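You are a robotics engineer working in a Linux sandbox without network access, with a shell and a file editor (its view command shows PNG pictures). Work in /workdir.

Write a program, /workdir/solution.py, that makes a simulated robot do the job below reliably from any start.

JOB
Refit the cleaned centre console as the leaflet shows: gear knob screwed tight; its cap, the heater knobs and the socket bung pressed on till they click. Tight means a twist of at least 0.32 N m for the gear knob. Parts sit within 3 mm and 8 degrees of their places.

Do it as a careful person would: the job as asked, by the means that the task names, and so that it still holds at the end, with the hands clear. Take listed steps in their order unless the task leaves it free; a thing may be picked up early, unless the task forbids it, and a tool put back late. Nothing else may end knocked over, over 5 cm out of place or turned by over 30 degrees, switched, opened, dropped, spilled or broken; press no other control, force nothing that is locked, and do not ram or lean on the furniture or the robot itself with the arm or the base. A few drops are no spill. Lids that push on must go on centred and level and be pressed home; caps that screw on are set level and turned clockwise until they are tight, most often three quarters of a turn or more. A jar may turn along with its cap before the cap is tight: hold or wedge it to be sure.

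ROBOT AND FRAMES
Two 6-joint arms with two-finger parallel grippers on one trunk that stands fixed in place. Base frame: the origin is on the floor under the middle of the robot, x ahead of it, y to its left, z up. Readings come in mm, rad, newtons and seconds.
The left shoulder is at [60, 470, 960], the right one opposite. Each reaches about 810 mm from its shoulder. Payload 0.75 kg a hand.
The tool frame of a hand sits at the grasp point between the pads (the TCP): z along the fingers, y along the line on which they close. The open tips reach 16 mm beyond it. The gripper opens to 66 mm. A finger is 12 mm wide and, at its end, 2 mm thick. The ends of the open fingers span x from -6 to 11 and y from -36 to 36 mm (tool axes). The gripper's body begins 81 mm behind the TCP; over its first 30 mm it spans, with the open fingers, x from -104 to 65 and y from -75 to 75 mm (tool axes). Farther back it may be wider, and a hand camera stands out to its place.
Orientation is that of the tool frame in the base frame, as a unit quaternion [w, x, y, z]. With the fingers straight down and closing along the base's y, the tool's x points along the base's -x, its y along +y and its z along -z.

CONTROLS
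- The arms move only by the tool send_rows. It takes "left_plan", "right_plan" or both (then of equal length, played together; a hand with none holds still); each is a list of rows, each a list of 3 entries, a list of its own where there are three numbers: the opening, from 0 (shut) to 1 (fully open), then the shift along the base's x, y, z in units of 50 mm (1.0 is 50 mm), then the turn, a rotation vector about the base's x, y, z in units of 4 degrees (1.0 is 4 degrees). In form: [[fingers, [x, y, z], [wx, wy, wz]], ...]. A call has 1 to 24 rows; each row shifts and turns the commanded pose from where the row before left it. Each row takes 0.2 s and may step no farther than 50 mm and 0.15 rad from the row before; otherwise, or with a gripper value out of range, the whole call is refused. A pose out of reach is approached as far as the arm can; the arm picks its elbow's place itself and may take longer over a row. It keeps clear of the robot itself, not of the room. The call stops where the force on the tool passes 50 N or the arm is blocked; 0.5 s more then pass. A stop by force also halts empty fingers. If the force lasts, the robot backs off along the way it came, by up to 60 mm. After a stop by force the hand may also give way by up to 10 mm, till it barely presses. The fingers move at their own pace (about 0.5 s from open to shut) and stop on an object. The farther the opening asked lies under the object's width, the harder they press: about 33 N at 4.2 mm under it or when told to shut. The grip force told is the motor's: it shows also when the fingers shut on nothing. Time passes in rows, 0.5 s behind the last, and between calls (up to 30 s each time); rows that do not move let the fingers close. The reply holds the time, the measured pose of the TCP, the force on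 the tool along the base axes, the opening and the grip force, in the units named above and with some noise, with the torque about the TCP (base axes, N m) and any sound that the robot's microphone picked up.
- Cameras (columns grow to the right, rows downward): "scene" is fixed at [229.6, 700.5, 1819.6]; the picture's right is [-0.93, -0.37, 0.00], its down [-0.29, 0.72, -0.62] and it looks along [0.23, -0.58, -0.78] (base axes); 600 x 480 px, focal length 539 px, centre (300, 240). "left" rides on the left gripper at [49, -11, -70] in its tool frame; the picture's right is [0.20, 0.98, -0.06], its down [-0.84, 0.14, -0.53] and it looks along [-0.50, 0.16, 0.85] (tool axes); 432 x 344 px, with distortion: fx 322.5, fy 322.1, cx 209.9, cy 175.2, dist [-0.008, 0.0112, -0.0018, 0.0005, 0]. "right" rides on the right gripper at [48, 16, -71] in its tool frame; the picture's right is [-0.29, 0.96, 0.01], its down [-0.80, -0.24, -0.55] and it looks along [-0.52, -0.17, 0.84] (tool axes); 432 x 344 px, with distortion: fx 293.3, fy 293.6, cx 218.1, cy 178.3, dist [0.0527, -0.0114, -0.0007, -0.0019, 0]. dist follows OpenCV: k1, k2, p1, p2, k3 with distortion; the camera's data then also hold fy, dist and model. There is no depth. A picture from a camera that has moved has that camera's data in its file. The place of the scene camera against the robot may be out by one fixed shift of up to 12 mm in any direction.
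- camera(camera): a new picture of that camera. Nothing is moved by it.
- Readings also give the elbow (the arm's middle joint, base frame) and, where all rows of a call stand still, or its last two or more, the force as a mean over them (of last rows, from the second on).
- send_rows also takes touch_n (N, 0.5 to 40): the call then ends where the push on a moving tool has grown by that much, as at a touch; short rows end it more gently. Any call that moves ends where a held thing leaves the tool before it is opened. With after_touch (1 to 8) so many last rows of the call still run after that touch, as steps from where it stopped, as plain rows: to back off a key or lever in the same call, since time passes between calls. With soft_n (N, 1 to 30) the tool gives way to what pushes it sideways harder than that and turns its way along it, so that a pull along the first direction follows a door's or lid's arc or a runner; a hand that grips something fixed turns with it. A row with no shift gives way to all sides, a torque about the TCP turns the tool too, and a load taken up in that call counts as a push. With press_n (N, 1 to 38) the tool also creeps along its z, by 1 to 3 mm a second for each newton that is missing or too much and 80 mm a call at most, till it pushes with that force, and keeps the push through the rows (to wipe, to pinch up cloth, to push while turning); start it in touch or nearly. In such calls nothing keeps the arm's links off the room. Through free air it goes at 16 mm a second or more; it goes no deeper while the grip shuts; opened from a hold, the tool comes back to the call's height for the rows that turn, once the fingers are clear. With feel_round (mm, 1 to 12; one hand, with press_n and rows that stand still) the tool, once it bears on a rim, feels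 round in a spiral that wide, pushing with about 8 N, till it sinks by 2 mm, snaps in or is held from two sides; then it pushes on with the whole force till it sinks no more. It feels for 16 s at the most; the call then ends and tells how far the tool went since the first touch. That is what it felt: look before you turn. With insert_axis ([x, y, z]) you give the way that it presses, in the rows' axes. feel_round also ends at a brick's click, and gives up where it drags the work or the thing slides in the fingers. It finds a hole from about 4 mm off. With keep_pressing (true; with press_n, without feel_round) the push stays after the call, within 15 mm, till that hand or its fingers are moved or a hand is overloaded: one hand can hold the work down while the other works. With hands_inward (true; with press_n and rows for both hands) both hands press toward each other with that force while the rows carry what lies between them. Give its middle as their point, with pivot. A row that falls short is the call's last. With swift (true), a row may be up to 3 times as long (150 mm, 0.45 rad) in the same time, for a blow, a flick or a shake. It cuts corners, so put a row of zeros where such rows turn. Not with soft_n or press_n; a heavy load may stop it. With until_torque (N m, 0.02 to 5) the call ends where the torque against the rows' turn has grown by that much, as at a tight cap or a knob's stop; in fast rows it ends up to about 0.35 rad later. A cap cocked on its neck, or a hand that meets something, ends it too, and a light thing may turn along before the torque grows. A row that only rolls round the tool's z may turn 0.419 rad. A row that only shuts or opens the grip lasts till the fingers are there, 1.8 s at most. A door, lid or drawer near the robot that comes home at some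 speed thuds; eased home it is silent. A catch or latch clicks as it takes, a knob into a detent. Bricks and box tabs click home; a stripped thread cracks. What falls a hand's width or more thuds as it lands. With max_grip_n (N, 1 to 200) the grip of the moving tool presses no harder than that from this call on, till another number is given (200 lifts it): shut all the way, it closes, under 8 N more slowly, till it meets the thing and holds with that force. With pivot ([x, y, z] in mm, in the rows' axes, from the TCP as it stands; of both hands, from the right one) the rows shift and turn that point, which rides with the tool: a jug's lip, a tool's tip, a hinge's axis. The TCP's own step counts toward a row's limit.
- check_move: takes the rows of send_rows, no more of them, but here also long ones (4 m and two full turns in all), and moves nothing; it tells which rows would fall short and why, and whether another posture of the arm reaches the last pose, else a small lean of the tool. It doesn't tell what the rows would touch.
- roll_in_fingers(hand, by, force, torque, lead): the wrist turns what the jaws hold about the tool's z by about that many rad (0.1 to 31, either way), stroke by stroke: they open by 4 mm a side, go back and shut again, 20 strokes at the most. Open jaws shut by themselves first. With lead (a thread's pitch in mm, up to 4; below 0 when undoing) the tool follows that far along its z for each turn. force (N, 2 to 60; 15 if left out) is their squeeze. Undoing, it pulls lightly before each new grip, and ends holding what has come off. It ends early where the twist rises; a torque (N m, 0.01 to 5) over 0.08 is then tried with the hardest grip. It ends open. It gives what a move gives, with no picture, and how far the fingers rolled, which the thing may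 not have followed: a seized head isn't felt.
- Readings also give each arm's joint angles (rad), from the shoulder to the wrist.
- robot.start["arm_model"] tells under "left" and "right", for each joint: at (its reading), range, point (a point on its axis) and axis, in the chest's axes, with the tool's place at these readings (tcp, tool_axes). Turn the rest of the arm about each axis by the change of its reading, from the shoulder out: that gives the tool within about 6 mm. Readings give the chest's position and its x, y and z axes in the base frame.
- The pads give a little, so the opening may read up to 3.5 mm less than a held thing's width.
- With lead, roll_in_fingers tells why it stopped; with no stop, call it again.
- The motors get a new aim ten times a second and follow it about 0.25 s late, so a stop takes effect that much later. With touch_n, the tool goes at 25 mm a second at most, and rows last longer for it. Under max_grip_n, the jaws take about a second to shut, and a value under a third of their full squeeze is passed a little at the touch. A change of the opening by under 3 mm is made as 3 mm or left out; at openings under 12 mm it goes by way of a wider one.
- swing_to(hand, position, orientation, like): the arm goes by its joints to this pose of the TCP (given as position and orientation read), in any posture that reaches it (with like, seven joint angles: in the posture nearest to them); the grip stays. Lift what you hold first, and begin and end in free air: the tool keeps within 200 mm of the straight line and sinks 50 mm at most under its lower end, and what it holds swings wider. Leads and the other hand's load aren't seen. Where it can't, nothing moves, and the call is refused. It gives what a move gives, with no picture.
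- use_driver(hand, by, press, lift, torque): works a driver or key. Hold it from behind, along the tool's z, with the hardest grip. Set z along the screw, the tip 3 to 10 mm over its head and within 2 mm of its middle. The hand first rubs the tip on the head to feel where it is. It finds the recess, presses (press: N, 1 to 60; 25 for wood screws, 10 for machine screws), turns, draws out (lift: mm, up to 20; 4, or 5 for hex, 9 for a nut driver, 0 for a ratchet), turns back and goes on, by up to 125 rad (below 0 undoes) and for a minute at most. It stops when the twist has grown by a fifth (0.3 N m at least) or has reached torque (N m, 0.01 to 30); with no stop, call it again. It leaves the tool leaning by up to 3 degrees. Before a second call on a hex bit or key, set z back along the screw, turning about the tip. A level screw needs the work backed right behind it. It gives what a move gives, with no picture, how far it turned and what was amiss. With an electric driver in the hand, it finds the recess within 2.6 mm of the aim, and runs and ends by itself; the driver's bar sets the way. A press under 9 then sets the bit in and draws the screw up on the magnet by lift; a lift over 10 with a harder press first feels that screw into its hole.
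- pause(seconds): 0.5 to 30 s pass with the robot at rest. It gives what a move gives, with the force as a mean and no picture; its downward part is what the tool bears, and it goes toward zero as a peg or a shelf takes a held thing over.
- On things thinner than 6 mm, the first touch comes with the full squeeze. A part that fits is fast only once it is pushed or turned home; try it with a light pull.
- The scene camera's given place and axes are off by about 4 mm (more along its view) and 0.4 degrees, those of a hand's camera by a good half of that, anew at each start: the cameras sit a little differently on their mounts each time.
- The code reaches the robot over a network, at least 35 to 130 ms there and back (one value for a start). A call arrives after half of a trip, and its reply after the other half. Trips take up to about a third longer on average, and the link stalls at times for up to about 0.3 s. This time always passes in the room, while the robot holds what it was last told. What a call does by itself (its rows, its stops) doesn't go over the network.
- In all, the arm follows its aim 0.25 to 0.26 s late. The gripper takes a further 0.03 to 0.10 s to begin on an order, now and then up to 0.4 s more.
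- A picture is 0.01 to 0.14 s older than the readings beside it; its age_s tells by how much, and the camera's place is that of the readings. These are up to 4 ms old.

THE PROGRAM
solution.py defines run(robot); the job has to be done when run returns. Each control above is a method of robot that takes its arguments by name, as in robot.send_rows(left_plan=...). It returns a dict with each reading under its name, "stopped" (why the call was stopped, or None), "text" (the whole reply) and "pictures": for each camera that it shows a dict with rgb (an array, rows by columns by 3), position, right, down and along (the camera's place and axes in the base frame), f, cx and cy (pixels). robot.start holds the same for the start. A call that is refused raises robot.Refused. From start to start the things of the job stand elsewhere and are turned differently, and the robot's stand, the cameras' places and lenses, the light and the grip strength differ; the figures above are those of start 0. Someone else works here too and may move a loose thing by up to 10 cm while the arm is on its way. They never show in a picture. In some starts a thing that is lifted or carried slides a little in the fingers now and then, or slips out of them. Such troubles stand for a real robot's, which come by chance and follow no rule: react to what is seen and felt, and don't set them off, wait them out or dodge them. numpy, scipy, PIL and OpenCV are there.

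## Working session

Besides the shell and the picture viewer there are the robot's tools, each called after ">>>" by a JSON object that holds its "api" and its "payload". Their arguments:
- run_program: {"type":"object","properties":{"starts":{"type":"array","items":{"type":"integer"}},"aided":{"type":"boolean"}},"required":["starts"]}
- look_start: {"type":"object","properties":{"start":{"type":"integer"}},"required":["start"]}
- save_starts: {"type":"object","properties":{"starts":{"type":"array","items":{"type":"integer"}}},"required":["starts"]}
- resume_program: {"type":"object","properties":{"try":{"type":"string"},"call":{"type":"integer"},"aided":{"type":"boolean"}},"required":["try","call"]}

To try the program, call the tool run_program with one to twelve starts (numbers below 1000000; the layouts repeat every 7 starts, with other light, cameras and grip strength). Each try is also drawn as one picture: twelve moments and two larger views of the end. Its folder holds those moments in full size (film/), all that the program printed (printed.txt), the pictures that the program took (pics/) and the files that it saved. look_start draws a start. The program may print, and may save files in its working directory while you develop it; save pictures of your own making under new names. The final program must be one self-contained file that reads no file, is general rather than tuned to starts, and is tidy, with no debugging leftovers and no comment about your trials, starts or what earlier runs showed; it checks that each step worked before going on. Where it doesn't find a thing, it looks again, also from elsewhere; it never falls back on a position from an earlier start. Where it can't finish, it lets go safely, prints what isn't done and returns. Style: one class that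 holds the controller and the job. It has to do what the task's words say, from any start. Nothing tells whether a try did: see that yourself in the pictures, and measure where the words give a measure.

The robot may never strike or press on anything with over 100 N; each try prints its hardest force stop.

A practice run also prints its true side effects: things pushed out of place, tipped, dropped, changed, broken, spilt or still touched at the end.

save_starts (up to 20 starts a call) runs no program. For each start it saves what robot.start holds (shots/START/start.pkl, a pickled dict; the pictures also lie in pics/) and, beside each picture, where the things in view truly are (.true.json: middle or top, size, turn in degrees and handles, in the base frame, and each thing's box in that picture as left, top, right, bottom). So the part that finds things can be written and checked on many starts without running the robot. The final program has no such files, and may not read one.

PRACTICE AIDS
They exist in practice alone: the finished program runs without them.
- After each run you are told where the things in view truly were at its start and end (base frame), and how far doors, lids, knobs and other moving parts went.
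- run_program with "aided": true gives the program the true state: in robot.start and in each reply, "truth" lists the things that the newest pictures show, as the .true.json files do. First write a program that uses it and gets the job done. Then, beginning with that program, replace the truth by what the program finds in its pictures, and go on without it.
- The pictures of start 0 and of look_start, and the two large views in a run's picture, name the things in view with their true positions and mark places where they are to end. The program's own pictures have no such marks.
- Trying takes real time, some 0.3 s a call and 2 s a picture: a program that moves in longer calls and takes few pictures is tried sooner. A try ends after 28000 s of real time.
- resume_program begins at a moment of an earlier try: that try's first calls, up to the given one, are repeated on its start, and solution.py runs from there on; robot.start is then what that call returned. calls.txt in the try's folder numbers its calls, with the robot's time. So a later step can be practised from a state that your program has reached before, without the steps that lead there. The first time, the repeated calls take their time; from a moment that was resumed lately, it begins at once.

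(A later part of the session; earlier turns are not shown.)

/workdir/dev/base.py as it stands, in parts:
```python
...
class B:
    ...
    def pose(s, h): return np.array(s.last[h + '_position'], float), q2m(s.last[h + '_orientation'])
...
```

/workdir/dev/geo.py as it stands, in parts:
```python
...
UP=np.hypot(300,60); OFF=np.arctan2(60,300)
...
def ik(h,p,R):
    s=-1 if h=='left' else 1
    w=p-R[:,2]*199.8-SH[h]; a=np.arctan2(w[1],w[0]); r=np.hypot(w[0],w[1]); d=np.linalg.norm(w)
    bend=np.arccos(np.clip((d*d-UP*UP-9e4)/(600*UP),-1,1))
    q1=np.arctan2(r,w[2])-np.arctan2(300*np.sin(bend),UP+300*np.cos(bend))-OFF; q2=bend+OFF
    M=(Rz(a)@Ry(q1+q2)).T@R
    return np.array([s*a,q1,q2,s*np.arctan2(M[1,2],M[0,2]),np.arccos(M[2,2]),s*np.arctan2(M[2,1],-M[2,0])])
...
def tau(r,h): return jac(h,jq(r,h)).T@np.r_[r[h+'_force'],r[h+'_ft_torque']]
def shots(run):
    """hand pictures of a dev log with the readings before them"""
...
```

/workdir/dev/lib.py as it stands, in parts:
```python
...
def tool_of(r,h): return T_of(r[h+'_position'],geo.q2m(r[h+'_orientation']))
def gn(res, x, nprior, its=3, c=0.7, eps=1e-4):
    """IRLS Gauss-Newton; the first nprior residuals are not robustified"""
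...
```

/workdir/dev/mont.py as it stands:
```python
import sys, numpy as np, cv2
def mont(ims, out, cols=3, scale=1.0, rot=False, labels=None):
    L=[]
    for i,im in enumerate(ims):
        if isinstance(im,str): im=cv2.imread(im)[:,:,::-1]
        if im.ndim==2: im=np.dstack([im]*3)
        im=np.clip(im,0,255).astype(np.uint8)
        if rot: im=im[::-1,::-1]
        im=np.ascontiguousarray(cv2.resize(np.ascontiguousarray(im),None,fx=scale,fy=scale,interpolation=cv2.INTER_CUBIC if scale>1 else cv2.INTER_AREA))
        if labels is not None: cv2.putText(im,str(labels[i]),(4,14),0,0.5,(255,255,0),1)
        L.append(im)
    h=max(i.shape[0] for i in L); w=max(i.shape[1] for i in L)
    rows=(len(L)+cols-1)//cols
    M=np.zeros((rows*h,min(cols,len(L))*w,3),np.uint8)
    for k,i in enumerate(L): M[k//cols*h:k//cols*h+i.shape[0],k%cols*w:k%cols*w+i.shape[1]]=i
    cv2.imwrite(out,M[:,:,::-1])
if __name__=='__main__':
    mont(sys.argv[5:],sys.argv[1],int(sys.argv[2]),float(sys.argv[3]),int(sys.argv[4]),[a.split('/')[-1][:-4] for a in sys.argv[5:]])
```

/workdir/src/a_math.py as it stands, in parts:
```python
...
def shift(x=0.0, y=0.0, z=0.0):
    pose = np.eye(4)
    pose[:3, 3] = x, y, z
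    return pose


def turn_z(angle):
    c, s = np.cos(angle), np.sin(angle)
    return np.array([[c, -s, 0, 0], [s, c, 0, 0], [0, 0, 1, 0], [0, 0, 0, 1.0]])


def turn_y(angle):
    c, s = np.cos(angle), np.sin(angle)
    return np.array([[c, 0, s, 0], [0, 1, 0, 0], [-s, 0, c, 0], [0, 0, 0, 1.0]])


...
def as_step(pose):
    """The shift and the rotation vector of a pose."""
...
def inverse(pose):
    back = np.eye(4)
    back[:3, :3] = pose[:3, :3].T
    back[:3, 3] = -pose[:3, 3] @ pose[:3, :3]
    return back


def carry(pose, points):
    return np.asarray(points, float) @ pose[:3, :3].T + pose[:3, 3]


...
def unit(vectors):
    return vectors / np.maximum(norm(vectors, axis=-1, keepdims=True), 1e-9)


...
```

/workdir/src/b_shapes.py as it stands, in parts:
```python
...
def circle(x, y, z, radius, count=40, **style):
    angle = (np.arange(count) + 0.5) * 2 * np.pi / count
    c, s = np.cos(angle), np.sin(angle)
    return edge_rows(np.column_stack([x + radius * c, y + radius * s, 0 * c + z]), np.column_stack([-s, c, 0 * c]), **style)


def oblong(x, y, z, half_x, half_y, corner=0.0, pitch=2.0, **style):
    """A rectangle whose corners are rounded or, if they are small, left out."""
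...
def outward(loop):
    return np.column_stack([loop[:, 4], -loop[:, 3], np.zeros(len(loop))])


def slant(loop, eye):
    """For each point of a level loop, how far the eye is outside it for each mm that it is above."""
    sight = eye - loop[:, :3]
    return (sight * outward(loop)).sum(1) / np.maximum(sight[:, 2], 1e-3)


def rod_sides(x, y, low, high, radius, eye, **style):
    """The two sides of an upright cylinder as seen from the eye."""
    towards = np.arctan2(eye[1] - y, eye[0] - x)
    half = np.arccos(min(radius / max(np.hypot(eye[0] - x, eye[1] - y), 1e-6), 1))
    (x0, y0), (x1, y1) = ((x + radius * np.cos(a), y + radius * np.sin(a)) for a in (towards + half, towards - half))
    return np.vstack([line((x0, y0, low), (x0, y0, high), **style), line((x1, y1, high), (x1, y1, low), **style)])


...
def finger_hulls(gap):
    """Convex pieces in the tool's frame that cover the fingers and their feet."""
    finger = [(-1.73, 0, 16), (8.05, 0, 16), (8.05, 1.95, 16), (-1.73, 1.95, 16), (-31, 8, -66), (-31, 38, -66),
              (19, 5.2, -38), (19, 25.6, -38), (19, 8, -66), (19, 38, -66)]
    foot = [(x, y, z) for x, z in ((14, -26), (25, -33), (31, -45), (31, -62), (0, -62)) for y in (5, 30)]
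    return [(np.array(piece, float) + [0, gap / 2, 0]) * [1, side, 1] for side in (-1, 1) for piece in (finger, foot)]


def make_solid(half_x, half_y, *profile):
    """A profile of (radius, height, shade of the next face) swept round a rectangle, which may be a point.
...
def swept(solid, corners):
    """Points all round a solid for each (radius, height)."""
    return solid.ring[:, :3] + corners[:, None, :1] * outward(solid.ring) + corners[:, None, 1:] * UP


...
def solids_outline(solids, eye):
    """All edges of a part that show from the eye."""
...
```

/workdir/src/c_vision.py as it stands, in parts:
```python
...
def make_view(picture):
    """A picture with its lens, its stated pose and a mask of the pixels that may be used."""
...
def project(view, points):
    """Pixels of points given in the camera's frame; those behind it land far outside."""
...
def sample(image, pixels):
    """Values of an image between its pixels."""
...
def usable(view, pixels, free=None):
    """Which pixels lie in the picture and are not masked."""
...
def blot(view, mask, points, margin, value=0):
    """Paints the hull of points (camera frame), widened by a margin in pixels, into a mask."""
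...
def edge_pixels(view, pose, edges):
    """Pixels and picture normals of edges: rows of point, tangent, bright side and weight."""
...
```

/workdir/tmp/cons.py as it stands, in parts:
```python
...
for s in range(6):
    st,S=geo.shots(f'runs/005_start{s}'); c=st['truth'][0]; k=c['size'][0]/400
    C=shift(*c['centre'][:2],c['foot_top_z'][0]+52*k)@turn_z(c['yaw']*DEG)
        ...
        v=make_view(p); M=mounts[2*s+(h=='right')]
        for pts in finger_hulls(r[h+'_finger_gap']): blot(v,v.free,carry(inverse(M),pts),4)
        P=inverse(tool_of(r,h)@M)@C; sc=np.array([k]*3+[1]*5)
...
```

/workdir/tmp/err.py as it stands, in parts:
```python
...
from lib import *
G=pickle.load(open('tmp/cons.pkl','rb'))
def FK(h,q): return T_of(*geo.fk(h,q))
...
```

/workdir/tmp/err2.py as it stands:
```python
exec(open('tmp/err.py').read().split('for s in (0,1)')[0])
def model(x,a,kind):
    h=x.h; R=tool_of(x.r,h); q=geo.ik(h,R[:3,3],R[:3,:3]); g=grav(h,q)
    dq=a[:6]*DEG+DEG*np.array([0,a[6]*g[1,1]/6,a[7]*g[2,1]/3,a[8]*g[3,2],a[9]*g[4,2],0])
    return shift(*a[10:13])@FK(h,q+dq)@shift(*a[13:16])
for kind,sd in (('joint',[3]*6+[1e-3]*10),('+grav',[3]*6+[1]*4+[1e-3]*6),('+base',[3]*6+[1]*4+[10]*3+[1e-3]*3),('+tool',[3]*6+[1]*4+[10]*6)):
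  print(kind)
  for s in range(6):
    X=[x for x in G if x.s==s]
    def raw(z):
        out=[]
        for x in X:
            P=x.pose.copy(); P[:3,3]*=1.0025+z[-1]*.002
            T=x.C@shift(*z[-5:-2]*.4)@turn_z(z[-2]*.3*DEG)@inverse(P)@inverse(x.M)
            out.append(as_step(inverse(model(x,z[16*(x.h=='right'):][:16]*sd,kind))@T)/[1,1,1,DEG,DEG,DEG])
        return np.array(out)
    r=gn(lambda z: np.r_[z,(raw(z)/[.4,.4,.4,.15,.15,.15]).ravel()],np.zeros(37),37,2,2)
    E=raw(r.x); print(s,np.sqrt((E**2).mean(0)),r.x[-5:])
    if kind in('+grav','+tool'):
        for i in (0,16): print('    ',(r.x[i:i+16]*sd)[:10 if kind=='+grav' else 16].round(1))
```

View /workdir/tmp/m.png

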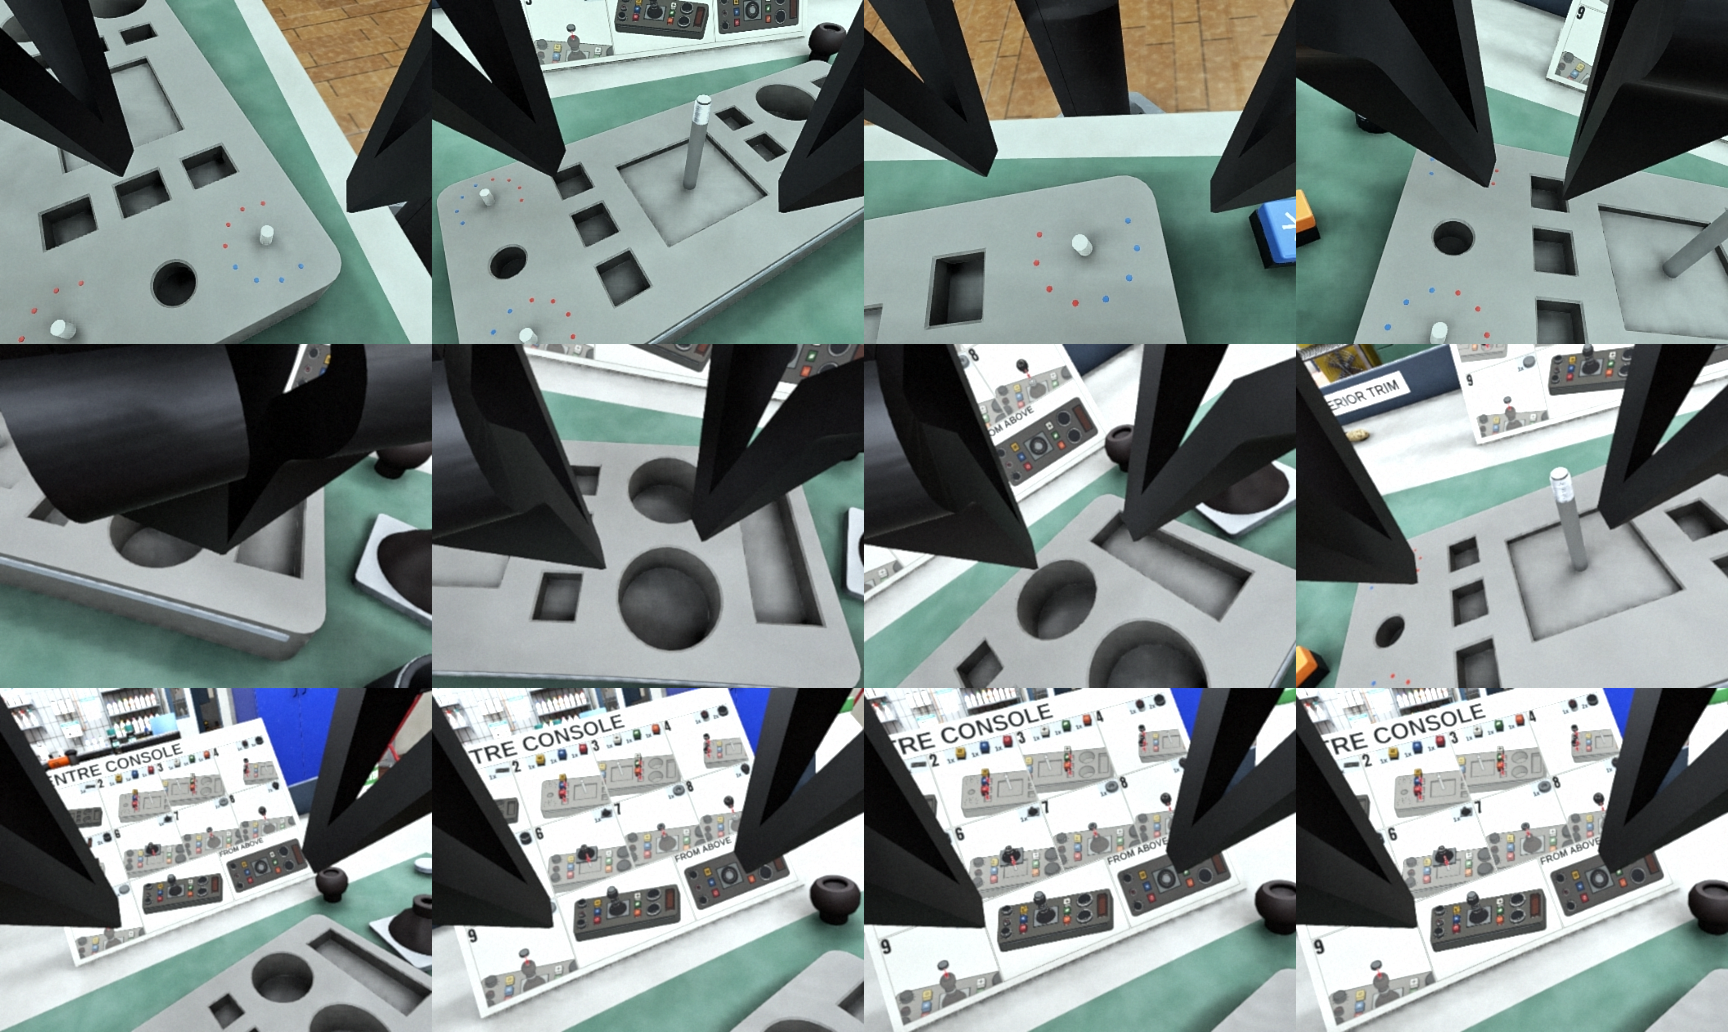

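```bash
cd /workdir; cat > tmp/depth.py <<'E'
import sys; sys.path.insert(0,'dev')
from lib import *
G=pickle.load(open('tmp/cons.pkl','rb'))
V={}
for s in range(6):
    st,S=geo.shots(f'runs/005_start{s}')
    for h,p,r in S: V[s,h,r['clock']]=p
loops={'switch':oblong(-112,0,0,11.55,13.55,1.5,2),'sw2':oblong(42,0,0,11.55,13.55,1.5,2),'gaiter':oblong(-35,0,0,43.1,39.1,1.5,3),'cup':circle(105,-38,0,29.35),'coin':oblong(170,0,0,17.75,50.65,1.5,3),'socket':circle(-168,0,0,10.3)}
ds=np.arange(2.5,44,.5); acc={k:np.zeros((2,len(ds))) for k in loops}; strips=[]; sp=[]
for x in G:
    v=make_view(V[x.s,x.h,x.r['clock']])
    for pts in finger_hulls(x.r[x.h+'_finger_gap']): blot(v,v.free,carry(inverse(x.M),pts),4)
    P=x.pose.copy(); P[:3,3]/=x.k; eye=inverse(P)[:3,3]
    for k,L in loops.items():
        top=project(v,carry(P,L[:,:3])).astype('f4'); hull=cv2.convexHull(top)
        if usable(v,top).mean()<.9: continue
        for i,d in enumerate(ds):
            e=L.copy(); e[:,2]=-d; px,n=edge_pixels(v,P,e); ok=np.array([cv2.pointPolygonTest(hull,tuple(map(float,p)),True)>3 for p in px])
            if ok.any():
                g=abs((sample(v.soft,px+n*.7)-sample(v.soft,px-n*.7)).mean(-1))[ok]; acc[k][:,i]+=g.sum(),ok.sum()
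    for c,zs,out in (((-35,0),np.arange(85,40,-.125),strips),((-168,50),np.arange(20,-5,-.125),sp)):
        d=unit(eye[:2]-c); side=np.array([-d[1],d[0],0]); pts=np.array([*c,0])+zs[:,None,None]*UP+np.arange(-8,8,.125)[None,:,None]*side
        px=project(v,carry(P,pts))
        if usable(v,px).all():
            im=sample(v.rgb,px); im[::40,:12]=[255,0,0]; out.append(((eye[2]-zs[0])/norm(eye[:2]-c),im))
for k,a in acc.items():
    m=a[0]/np.maximum(a[1],30); print(k,ds[np.argsort(-m)[:4]],np.sort(m)[::-1][:4].round(1),np.median(m).round(1))
mont([i for _,i in sorted(strips,key=lambda t:t[0])[:7]]+[i for _,i in sorted(sp,key=lambda t:t[0])[:4]],'tmp/m.png',11)
E
python tmp/depth.py
```

```text
switch [14.   3.5 13.5 14.5] [10.7 10.6 10.4 10. ] 3.8
sw2 [ 3.   3.5 14.  13.5] [18.2 11.8 11.2 10.9] 4.4
gaiter [6.5 6.  7.  7.5] [37.1 35.3 35.2 31.1] 4.0
cup [ 3.5  4.  35.5 36. ] [9.8 7.5 7.  6.9] 3.4
coin [16.5 16.  17.  17.5] [22.5 21.2 21.  18.7] 6.8
socket [3.  3.5 4.  4.5] [14.7 10.9  8.4  6.4] 1.6
```

View /workdir/tmp/m.png

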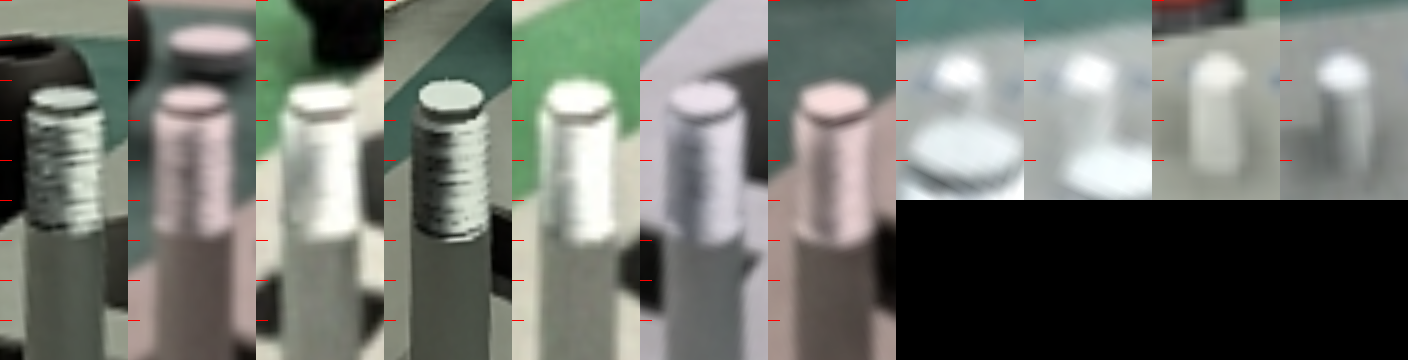

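```bash
cd /workdir; cat tmp/err.py | head -30; cat > tmp/cal2.py <<'E'
exec(open('tmp/err2.py').read().split('for kind,sd')[0])
sd=np.array([1,1,1,3,3,3]+[.3]*4+[10]*3+[1]*3)
for s in range(6):
    X=[x for x in G if x.s==s]
    def raw(z):
        o=[]
        for x in X:
            P=x.pose.copy(); P[:3,3]*=1.0025
            T=x.C@shift(z=-7*x.k)@turn_z(z[-1]*.3*DEG)@inverse(P)@inverse(x.M)
            o.append(as_step(inverse(model(x,z[16*(x.h=='right'):][:16]*sd,0))@T)/[1,1,1,DEG,DEG,DEG])
        return np.array(o)
    r=gn(lambda z: np.r_[z,(raw(z)/[.4,.4,.4,.15,.15,.15]).ravel()],np.zeros(33),33,2,2)
    st=pickle.load(open(f'shots/{s}/start.pkl','rb'))
    for i,h in ((0,'left'),(16,'right')):
        a=r.x[i:i+16]*sd
        print(s,h[0],a.round(1),(model(Record(h=h,r=st),a,0)[:3,3]-st[h+'_position']).round(1))
E
python tmp/cal2.py; python - <<'E'
import sys; sys.path.insert(0,'/workdir/dev')
from lib import *
for run in ('005_start0','005_start3'):
  L=pickle.load(open(f'runs/{run}/log.pkl','rb')); A=[];B=[];Q=[]
  for t,r in L[1:]:
    if t[0]=='move' and t[1]=='right':
        h=t[1]; T=tool_of(r,h); q=geo.ik(h,T[:3,3],T[:3,:3]); A.append(geo.ik(h,t[2],t[3])-q); B.append(geo.tau(r,h)); Q.append(q)
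  A=np.array(A);B=np.array(B); print(len(A)); print((np.c_[A*1000,B])[:10].round(2))
st=pickle.load(open('shots/0/start.pkl','rb')); print([k for k in st]); print(st['right_orientation'],st['right_joint angles'])
E
```

```text
import sys; sys.path.insert(0,'dev')
from lib import *
G=pickle.load(open('tmp/cons.pkl','rb'))
def FK(h,q): return T_of(*geo.fk(h,q))
def grav(h,q):
    # potential-like features: heights of elbow, wrist, tool com
    def U(q):
        p,R=geo.fk(h,q); w=p-200*R[:,2]; return np.array([np.cos(q[1]+geo.OFF)*306,w[2],R[2,2]*100,R[2,0]*100])/100
    return np.array([(U(q+1e-5*e)-U(q))/1e-5 for e in np.eye(6)])
for s in (0,1):
  for h in ('left','right'):
    X=[x for x in G if x.s==s and x.h==h][:9]
    for x in X:
        T=x.C@inverse(x.pose)@inverse(x.M); R=tool_of(x.r,h); q=geo.jq(x.r,h)
        A=geo.Rz(q[0]*(1 if h=='right' else -1))
        if s==0 or h=='left': print(s,h[0],(T[:3,3]-R[:3,3])@A,(R[:3,:3]@as_step(inverse(R)@T)[3:])@A/DEG,q)
0 l [-0.3 -0.   0.6  0.3 -0.5 -2.7  0.1 -0.  -0.   0.  -1.4 -1.2  2.8  0.2 -0.   0.7] [-2.7 -0.7 -0.4]
0 r [-0.2  0.2  0.2  1.2 -0.1  7.2  0.1  0.   0.1  0.   1.4 -2.6  3.   0.4 -0.2  1.2] [-1.4 -0.8  0.6]
1 l [ 0.9  0.4 -0.1 -3.8  1.7 -0.3  0.  -0.  -0.1  0.1  1.9 -4.7  4.2  0.  -0.4  0.5] [3.9 3.  1.5]
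1 r [-0.2 -0.1  0.   2.3 -2.9  3.5  0.  -0.   0.   0.1 -6.4 -5.4  1.   0.2  0.1  0.4] [-3.5  5.9  1.1]
2 l [-0.3 -0.1  0.2  1.9  1.3 -0.2  0.2  0.1  0.  -0.   5.7  2.  -0.9 -0.2  0.1 -0.3] [-0.4  4.6  0.7]
2 r [ 0.2  0.1 -0.4 -1.4  1.7 -0.4 -0.  -0.   0.1 -0.   1.9  2.6 -1.3  0.  -0.1 -0.3] [ 2.5 -3.4  0.2]
3 l [-0.9 -0.3  0.3  4.3  1.7  3.5 -0.1 -0.  -0.1  0.1  9.   5.8  1.7  0.3 -0.4  0.2] [-1.2  8.2  3.2]
3 r [-0.4  0.  -0.2  0.8 -1.2 -1.8  0.   0.  -0.   0.  -5.6  0.4 -0.6  0.1  0.1  0.6] [-2.5  4.2  0.1]
4 l [-0.5 -0.2 -0.2  2.2  0.1 -0.5  0.1  0.1  0.  -0.  -0.6  1.9 -2.5  0.3 -0.1 -0.3] [-4.1 -0.6  0.9]
4 r [-1.6 -0.6 -0.1  4.7 -0.3  0.5  0.2  0.  -0.1 -0.2 -4.1 -1.6 -5.1 -0.  -0.1 -0.1] [-7.5  0.3  1.7]
5 l [ 0.4  0.5 -0.4 -0.6 -0.   1.8 -0.   0.   0.  -0.1  0.6  1.7  2.1 -0.  -0.1  0.3] [ 1.6 -0.6  0.5]
5 r [ 0.9  0.6 -0.5 -4.1  1.3  1.4 -0.1  0.  -0.  -0.2  0.4  5.   0.8 -0.2 -0.2  0.3] [ 4.9 -0.8 -1.8]
77
[[  4.92   3.51   1.63 -15.5  -22.69  -0.53  -0.02   0.57   2.49  -0.04   1.27   0.11]
 [  1.57  13.46 -33.06 -12.06  12.1    2.66   0.13   1.17   3.09   0.14   2.79  -0.03]
 [  1.09   8.23 -16.56 -10.62   7.03   3.49   0.16  -2.18  -2.39   0.04  -1.3   -0.12]
 [ -8.17 -68.01 102.64   4.75 -87.37  -2.13  -0.26  -1.13  -3.05  -0.19  -2.85  -0.01]
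 [ -6.2  -65.99 108.71   1.88 -90.15  -5.76  -0.06   1.99   3.7    0.06   3.57   0.15]
 [  2.73   3.08  12.5  -31.95 -18.68  23.76  -0.23  -1.64  -1.11  -0.18  -0.07  -0.09]
 [  2.55 -23.13   0.29 -22.6  -14.37   7.27   0.15   2.16   1.15   0.09  -0.12   0.06]
 [  8.51 -12.37  -0.09 -20.79 -14.09  11.53  -0.76   1.96   3.24  -0.27   1.99  -0.04]
 [  8.21  -0.05   7.65 -22.88 -17.15  17.91  -0.24  -1.41  -1.64  -0.19  -0.76  -0.08]
 [  9.27   9.37 -10.53 -20.17   6.66  18.59   0.36  -1.59  -1.25   0.    -0.39  -0.11]]
77
[[ 14.86   5.45   2.85 -17.04 -27.    13.41  -0.14   0.65   2.55  -0.11   1.24   0.11]
 [  0.49   7.56  -2.04  -8.78  -4.01   7.43   0.13  -2.    -1.55  -0.05  -0.34  -0.02]
 [  2.12 -14.77 -16.87 -11.66   3.53   9.11  -0.3    2.53   2.13  -0.08   0.65   0.03]
 [ -0.41  16.44 -10.75  -3.82   7.92   3.1    0.38  -1.61  -1.37   0.1   -0.17   0.01]
 [  1.02  -6.51 -25.3   -4.23  13.08   3.26  -0.04   1.66   1.01   0.03  -0.07   0.09]
 [ -3.83   6.06  -2.11  32.91 -19.1  -29.8   -0.2    0.22   1.75  -0.15   1.06  -0.09]
 [ -2.73   4.58  -3.58  29.6  -18.45 -25.36  -0.06   0.7    2.41  -0.05   1.24  -0.04]
 [-10.18  -7.5   18.31  19.39 -27.28  -2.73   0.33  -1.79  -0.94   0.1    0.12  -0.06]
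 [-10.61 -30.15   0.7   20.84 -21.46  -7.09   0.35   1.83   1.42   0.24   0.32   0.01]
 [  8.42  -0.59  18.02 -25.64 -30.84  18.64   0.15  -2.07  -1.68   0.09  -0.27   0.03]]
['stopped', 'text', 'clock', 'left_position', 'left_orientation', 'left_force', 'left_ft_torque', 'left_finger_gap', 'left_grip_force', 'left_joint angles', 'left_elbow', 'right_position', 'right_orientation', 'right_force', 'right_ft_torque', 'right_finger_gap', 'right_grip_force', 'right_joint angles', 'right_elbow', 'chest position', 'chest axes', 'pictures', 'arm_model']
[-0.006, -0.003, 1.0, -0.009] [0.883, 0.168, 0.0, 1.265, 0.0, 1.731, 0.876]
```

```bash
cd /workdir; python - <<'E'
s=open('src/b_shapes.py').read()
s=s.replace("((14, -26), (25, -33), (31, -45), (31, -62), (0, -62)) for y in (5, 30)","((14, -28), (22, -33), (26, -43), (26, -62), (0, -62)) for y in (6.5, 30)")
open('src/b_shapes.py','w').write(s)
E
cat > src/d_things.py <<'E'
# ---------------------------------------------------------------- the console and its parts
# Sizes are nominal; one common scale is measured at run time. A part's frame is at the middle of its
# foot. The console's is at the middle of its top face, with x from the heater end to the cup end.

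DARK, MID, LIGHT = 0.1, 0.5, 0.8
CONSOLE_HALF = np.array([200.0, 80.0])
CONSOLE_HEIGHT = 45.0
LEVER_X, LEVER_TOP = -35.0, 72.8
HEATER_X, SPINDLE_Y, SPINDLE_TOP = -168.0, 50.0, 11.0
SWITCH_HOLES = [(x, y) for x in (-112.0, 42.0) for y in (42.0, 0.0, -42.0)]
CUP_HOLES = [(105.0, 38.0), (105.0, -38.0)]
COIN_X = 170.0
CHAMFER = 1.25


def make_kind(name, solids, widths, tips, entry, fit="loose"):
    """widths: between the fingers, across x and y (one for a round part); tips: height at which they hold it;
    entry: how far above its seat it first meets the console; fit: loose, click or screw."""
    half = np.max([solid.core + solid.corners[:, 0].max() for solid in solids], axis=0)
    return Record(name=name, solids=solids, widths=widths, tips=tips, entry=entry, fit=fit, half=half,
                  height=max(solid.corners[:, 1].max() for solid in solids), round=half[0] == half[1],
                  skin=np.vstack([swept(solid, solid.corners)[:, ::2].reshape(-1, 3) for solid in solids]))


SWITCH = make_kind("switch", [
    make_solid(10.7, 12.7, (0, 0, DARK), (0.3, 0, DARK), (0.3, 14.6, DARK), (0, 14.6, DARK)),
    make_solid(9.5, 11.5, (0, 13.5, DARK), (1.5, 13.5, DARK), (1.5, 14.7, MID), (1.5, 24.7, MID), (1, 26, MID), (0, 26, MID))],
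    widths=(22, 26), tips=14.5, entry=14)
BUNG = make_kind("socket bung", [
    make_solid(0, 0, (0, 0, MID), (9.5, 0, MID), (9.5, 15.4, DARK), (12, 15.4, DARK), (12, 27.9, DARK), (10, 30, DARK),
               (7.6, 30, MID), (4.9, 30, DARK), (0, 30, DARK))],
    widths=(24,), tips=17, entry=15.4, fit="click")
HEATER_KNOB = make_kind("heater knob", [
    make_solid(0, 0, (0, 0, DARK), (16.5, 0, DARK), (17, 14.8, LIGHT), (17, 18.1, DARK), (15.5, 20, DARK), (0, 20, DARK))],
    widths=(34,), tips=4, entry=SPINDLE_TOP, fit="click")
COIN_HOLDER = make_kind("coin holder", [
    make_solid(14, 47, (0, 0, 0.3), (3, 0, 0.3), (3, 28, 0.45), (0.6, 28, 0.3), (0.6, 1.5, 0.3), (0, 1.5, 0.3))],
    widths=(34, 100), tips=16.5, entry=16)
CUP_LINER = make_kind("cup liner", [
    make_solid(0, 0, (0, 0, DARK), (28.9, 0, DARK), (29, 43.8, LIGHT), (29, 46.7, DARK), (28.6, 48, DARK), (26, 48, DARK),
               (26, 3.5, DARK), (0, 3.5, DARK))],
    widths=(58,), tips=36.5, entry=36)
GAITER = make_kind("gaiter", [
    make_solid(39, 35, (0, 0, MID), (2.9, 0, MID), (2.9, 8.5, LIGHT), (0, 8.5, LIGHT)),
    make_solid(0, 0, (0, 8.5, DARK), (34.8, 8.5, DARK), (30, 18.9, DARK), (20.5, 32.6, DARK), (12.8, 40.9, DARK),
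               (12.8, 54, DARK), (5.8, 54, DARK), (5.8, 10, DARK), (0, 10, DARK))],
    widths=(25.6,), tips=42, entry=LEVER_TOP + 6)
COLLAR = make_kind("collar", [
    make_solid(0, 0, (5.5, 0, MID), (14.8, 0, MID), (15, 9.8, LIGHT), (5.5, 9.8, DARK), (5.5, 0, DARK))],
    widths=(30,), tips=1.5, entry=LEVER_TOP - 48)
GEAR_KNOB = make_kind("gear knob", [
    make_solid(0, 0, (0, 0, DARK), (12.6, 0, DARK), (12.6, 10, DARK), (19.3, 17.2, DARK), (21.8, 24.9, DARK), (22, 34.1, DARK),
               (20.7, 40.1, DARK), (16.1, 46, DARK), (11.3, 46, DARK), (11.3, 39.3, DARK), (0, 39.3, DARK))],
    widths=(44,), tips=18, entry=LEVER_TOP - 58, fit="screw")
KNOB_CAP = make_kind("knob cap", [
    make_solid(0, 0, (0, 0, MID), (10.8, 0, MID), (10.8, 5.8, MID), (15.5, 5.8, MID), (15.5, 13.3, LIGHT), (14.3, 15, LIGHT),
               (0, 15, LIGHT))],
    widths=(31,), tips=6, entry=6, fit="click")
KINDS = (SWITCH, BUNG, HEATER_KNOB, COIN_HOLDER, CUP_LINER, GAITER, COLLAR, GEAR_KNOB, KNOB_CAP)

# The leaflet's steps in their order: each part with its seat on the console.
STEPS = ([(SWITCH, (x, y, -14)) for x, y in SWITCH_HOLES]
         + [(HEATER_KNOB, (HEATER_X, SPINDLE_Y, 0)), (BUNG, (HEATER_X, 0, -15.4)), (HEATER_KNOB, (HEATER_X, -SPINDLE_Y, 0)),
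            (CUP_LINER, (*CUP_HOLES[0], -36)), (CUP_LINER, (*CUP_HOLES[1], -36)), (COIN_HOLDER, (COIN_X, 0, -16)),
            (GAITER, (LEVER_X, 0, -6)), (COLLAR, (LEVER_X, 0, 48)), (GEAR_KNOB, (LEVER_X, 0, 58)), (KNOB_CAP, (LEVER_X, 0, 98))])

HOLE_EDGES = np.vstack([circle(HEATER_X, 0, 0, 10.3, 24, bright=-1), oblong(COIN_X, 0, 0, 17.75, 50.65, 1.5, 4, bright=-1),
                        oblong(LEVER_X, 0, 0, 43.1, 39.1, 1.5, 4, bright=-1, weight=0.5)]
                       + [oblong(x, y, 0, 11.55, 13.55, 1.5, 3, bright=-1) for x, y in SWITCH_HOLES]
                       + [circle(x, y, 0, 29.35, 48, bright=-1) for x, y in CUP_HOLES])
RIM_EDGES = oblong(0, 0, 0, *CONSOLE_HALF, 14, 5, weight=0.5)
DOT_EDGES = np.vstack([circle(HEATER_X + 21 * np.cos(angle), y + 21 * np.sin(angle), 0.2, 1.2, 4, weight=0.7)
                       for y in (-SPINDLE_Y, SPINDLE_Y) for angle in np.linspace(-25, 205, 8) * DEG])


def console_outline(eye):
    """The edges of the empty console that show from the eye."""
    holes, rim = HOLE_EDGES.copy(), RIM_EDGES.copy()
    near_side = slant(holes, eye)[:, None] > 1
    holes[:, :3] += CHAMFER * np.where(near_side, outward(holes), -UP)
    rim[:, 6] = slant(rim, eye) > 0.1
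    rows = [holes, rim, DOT_EDGES, rod_sides(LEVER_X, 0, 10, 70, 5, eye, weight=0.5)]
    for y in (-SPINDLE_Y, SPINDLE_Y):
        rows += [rod_sides(HEATER_X, y, 3, 10, 3.2, eye, weight=0.5), circle(HEATER_X, y, SPINDLE_TOP, 2.8, 10, bright=1, weight=0.5)]
    return np.vstack(rows)


def scaled(outline, scale):
    return lambda eye: outline(eye / scale) * [scale, scale, scale, 1, 1, 1, 1, 1]


def part_outline(kind, scale):
    return scaled(lambda eye: solids_outline(kind.solids, eye), scale)


E
cat > src/e_arm.py <<'E'
# ---------------------------------------------------------------- the arms

SHOULDERS = {"left": np.array([60.0, 470.0, 960.0]), "right": np.array([60.0, -470.0, 960.0])}
ELBOW_AHEAD, UPPER_ARM, FOREARM, HAND = 60.0, 300.0, 300.0, 199.8
LOWEST_ANGLES = np.array([-2.0, -1.2, 0.56, -1.6, 0.2, -2.9])
HIGHEST_ANGLES = np.array([2.0, 1.19, 2.7, 1.6, 2.1, 2.9])
JOINT_PLAY = np.array([4.5, 12.5, 7.0, 3.3, 2.7, 4.0]) / 1000
FULL_GAP = 66.0


def arm_pose(hand, angles):
    """The tool's pose at these joint angles: waist, shoulder, elbow, forearm roll, wrist pitch and roll."""
    return (shift(*SHOULDERS[hand]) @ turn_z(angles[0]) @ turn_y(angles[1]) @ shift(ELBOW_AHEAD, 0, UPPER_ARM)
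            @ turn_y(angles[2]) @ shift(z=FOREARM) @ turn_z(angles[3]) @ turn_y(angles[4]) @ turn_z(angles[5]) @ shift(z=HAND))


def arm_angles(hand, pose):
    """The joint angles for a pose of the tool; out of reach, those of the stretched arm."""
    wrist = pose[:3, 3] - HAND * pose[:3, 2] - SHOULDERS[hand]
    upper, crank = np.hypot(ELBOW_AHEAD, UPPER_ARM), np.arctan2(ELBOW_AHEAD, UPPER_ARM)
    bend = np.arccos(np.clip((wrist @ wrist - upper ** 2 - FOREARM ** 2) / (2 * upper * FOREARM), -1, 1))
    waist = np.arctan2(wrist[1], wrist[0])
    shoulder = (np.arctan2(norm(wrist[:2]), wrist[2]) - crank
                - np.arctan2(FOREARM * np.sin(bend), upper + FOREARM * np.cos(bend)))
    m = (turn_z(waist) @ turn_y(shoulder + bend + crank)).T @ pose
    return np.array([waist, shoulder, bend + crank, np.arctan2(m[1, 2], m[0, 2]), np.arccos(np.clip(m[2, 2], -1, 1)),
                     np.arctan2(m[2, 1], -m[2, 0])])


def true_pose(hand, angles, errors):
    """Where the tool truly is at read angles; errors: six of the joints, then a shift of the arm's base."""
    return shift(*errors[6:9]) @ arm_pose(hand, angles + errors[:6])


def leaning_tool(point, heading, lean):
    """The tool at a point, fingers down but leaning so that they point towards the heading; they close level."""
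    return shift(*point) @ turn_z(heading) @ turn_y(-lean) @ FINGERS_DOWN


def bearing(hand, point):
    return np.arctan2(point[1] - SHOULDERS[hand][1], point[0] - SHOULDERS[hand][0])


def rows_between(first, second, opening):
    """Rows of allowed length that take the commanded pose from the first to the second."""
    travel = second[:3, 3] - first[:3, 3]
    turn = first[:3, :3] @ as_step(inverse(first) @ second)[3:]
    count = int(max(norm(travel) / 48, norm(turn) / 0.145)) + 1
    return [[float(opening), (travel / (50 * count)).tolist(), (turn / (4 * DEG * count)).tolist()]] * count


E
python - <<'E'
import sys; sys.path.insert(0,'/workdir/dev')
from lib import *
ims=[]
for s in range(7):
    st=pickle.load(open(f'shots/{s}/start.pkl','rb')); ims.append(st['pictures']['scene']['rgb'])
mont(ims,'tmp/m.png',4,0.8)
E
```

```text
(no output)
```

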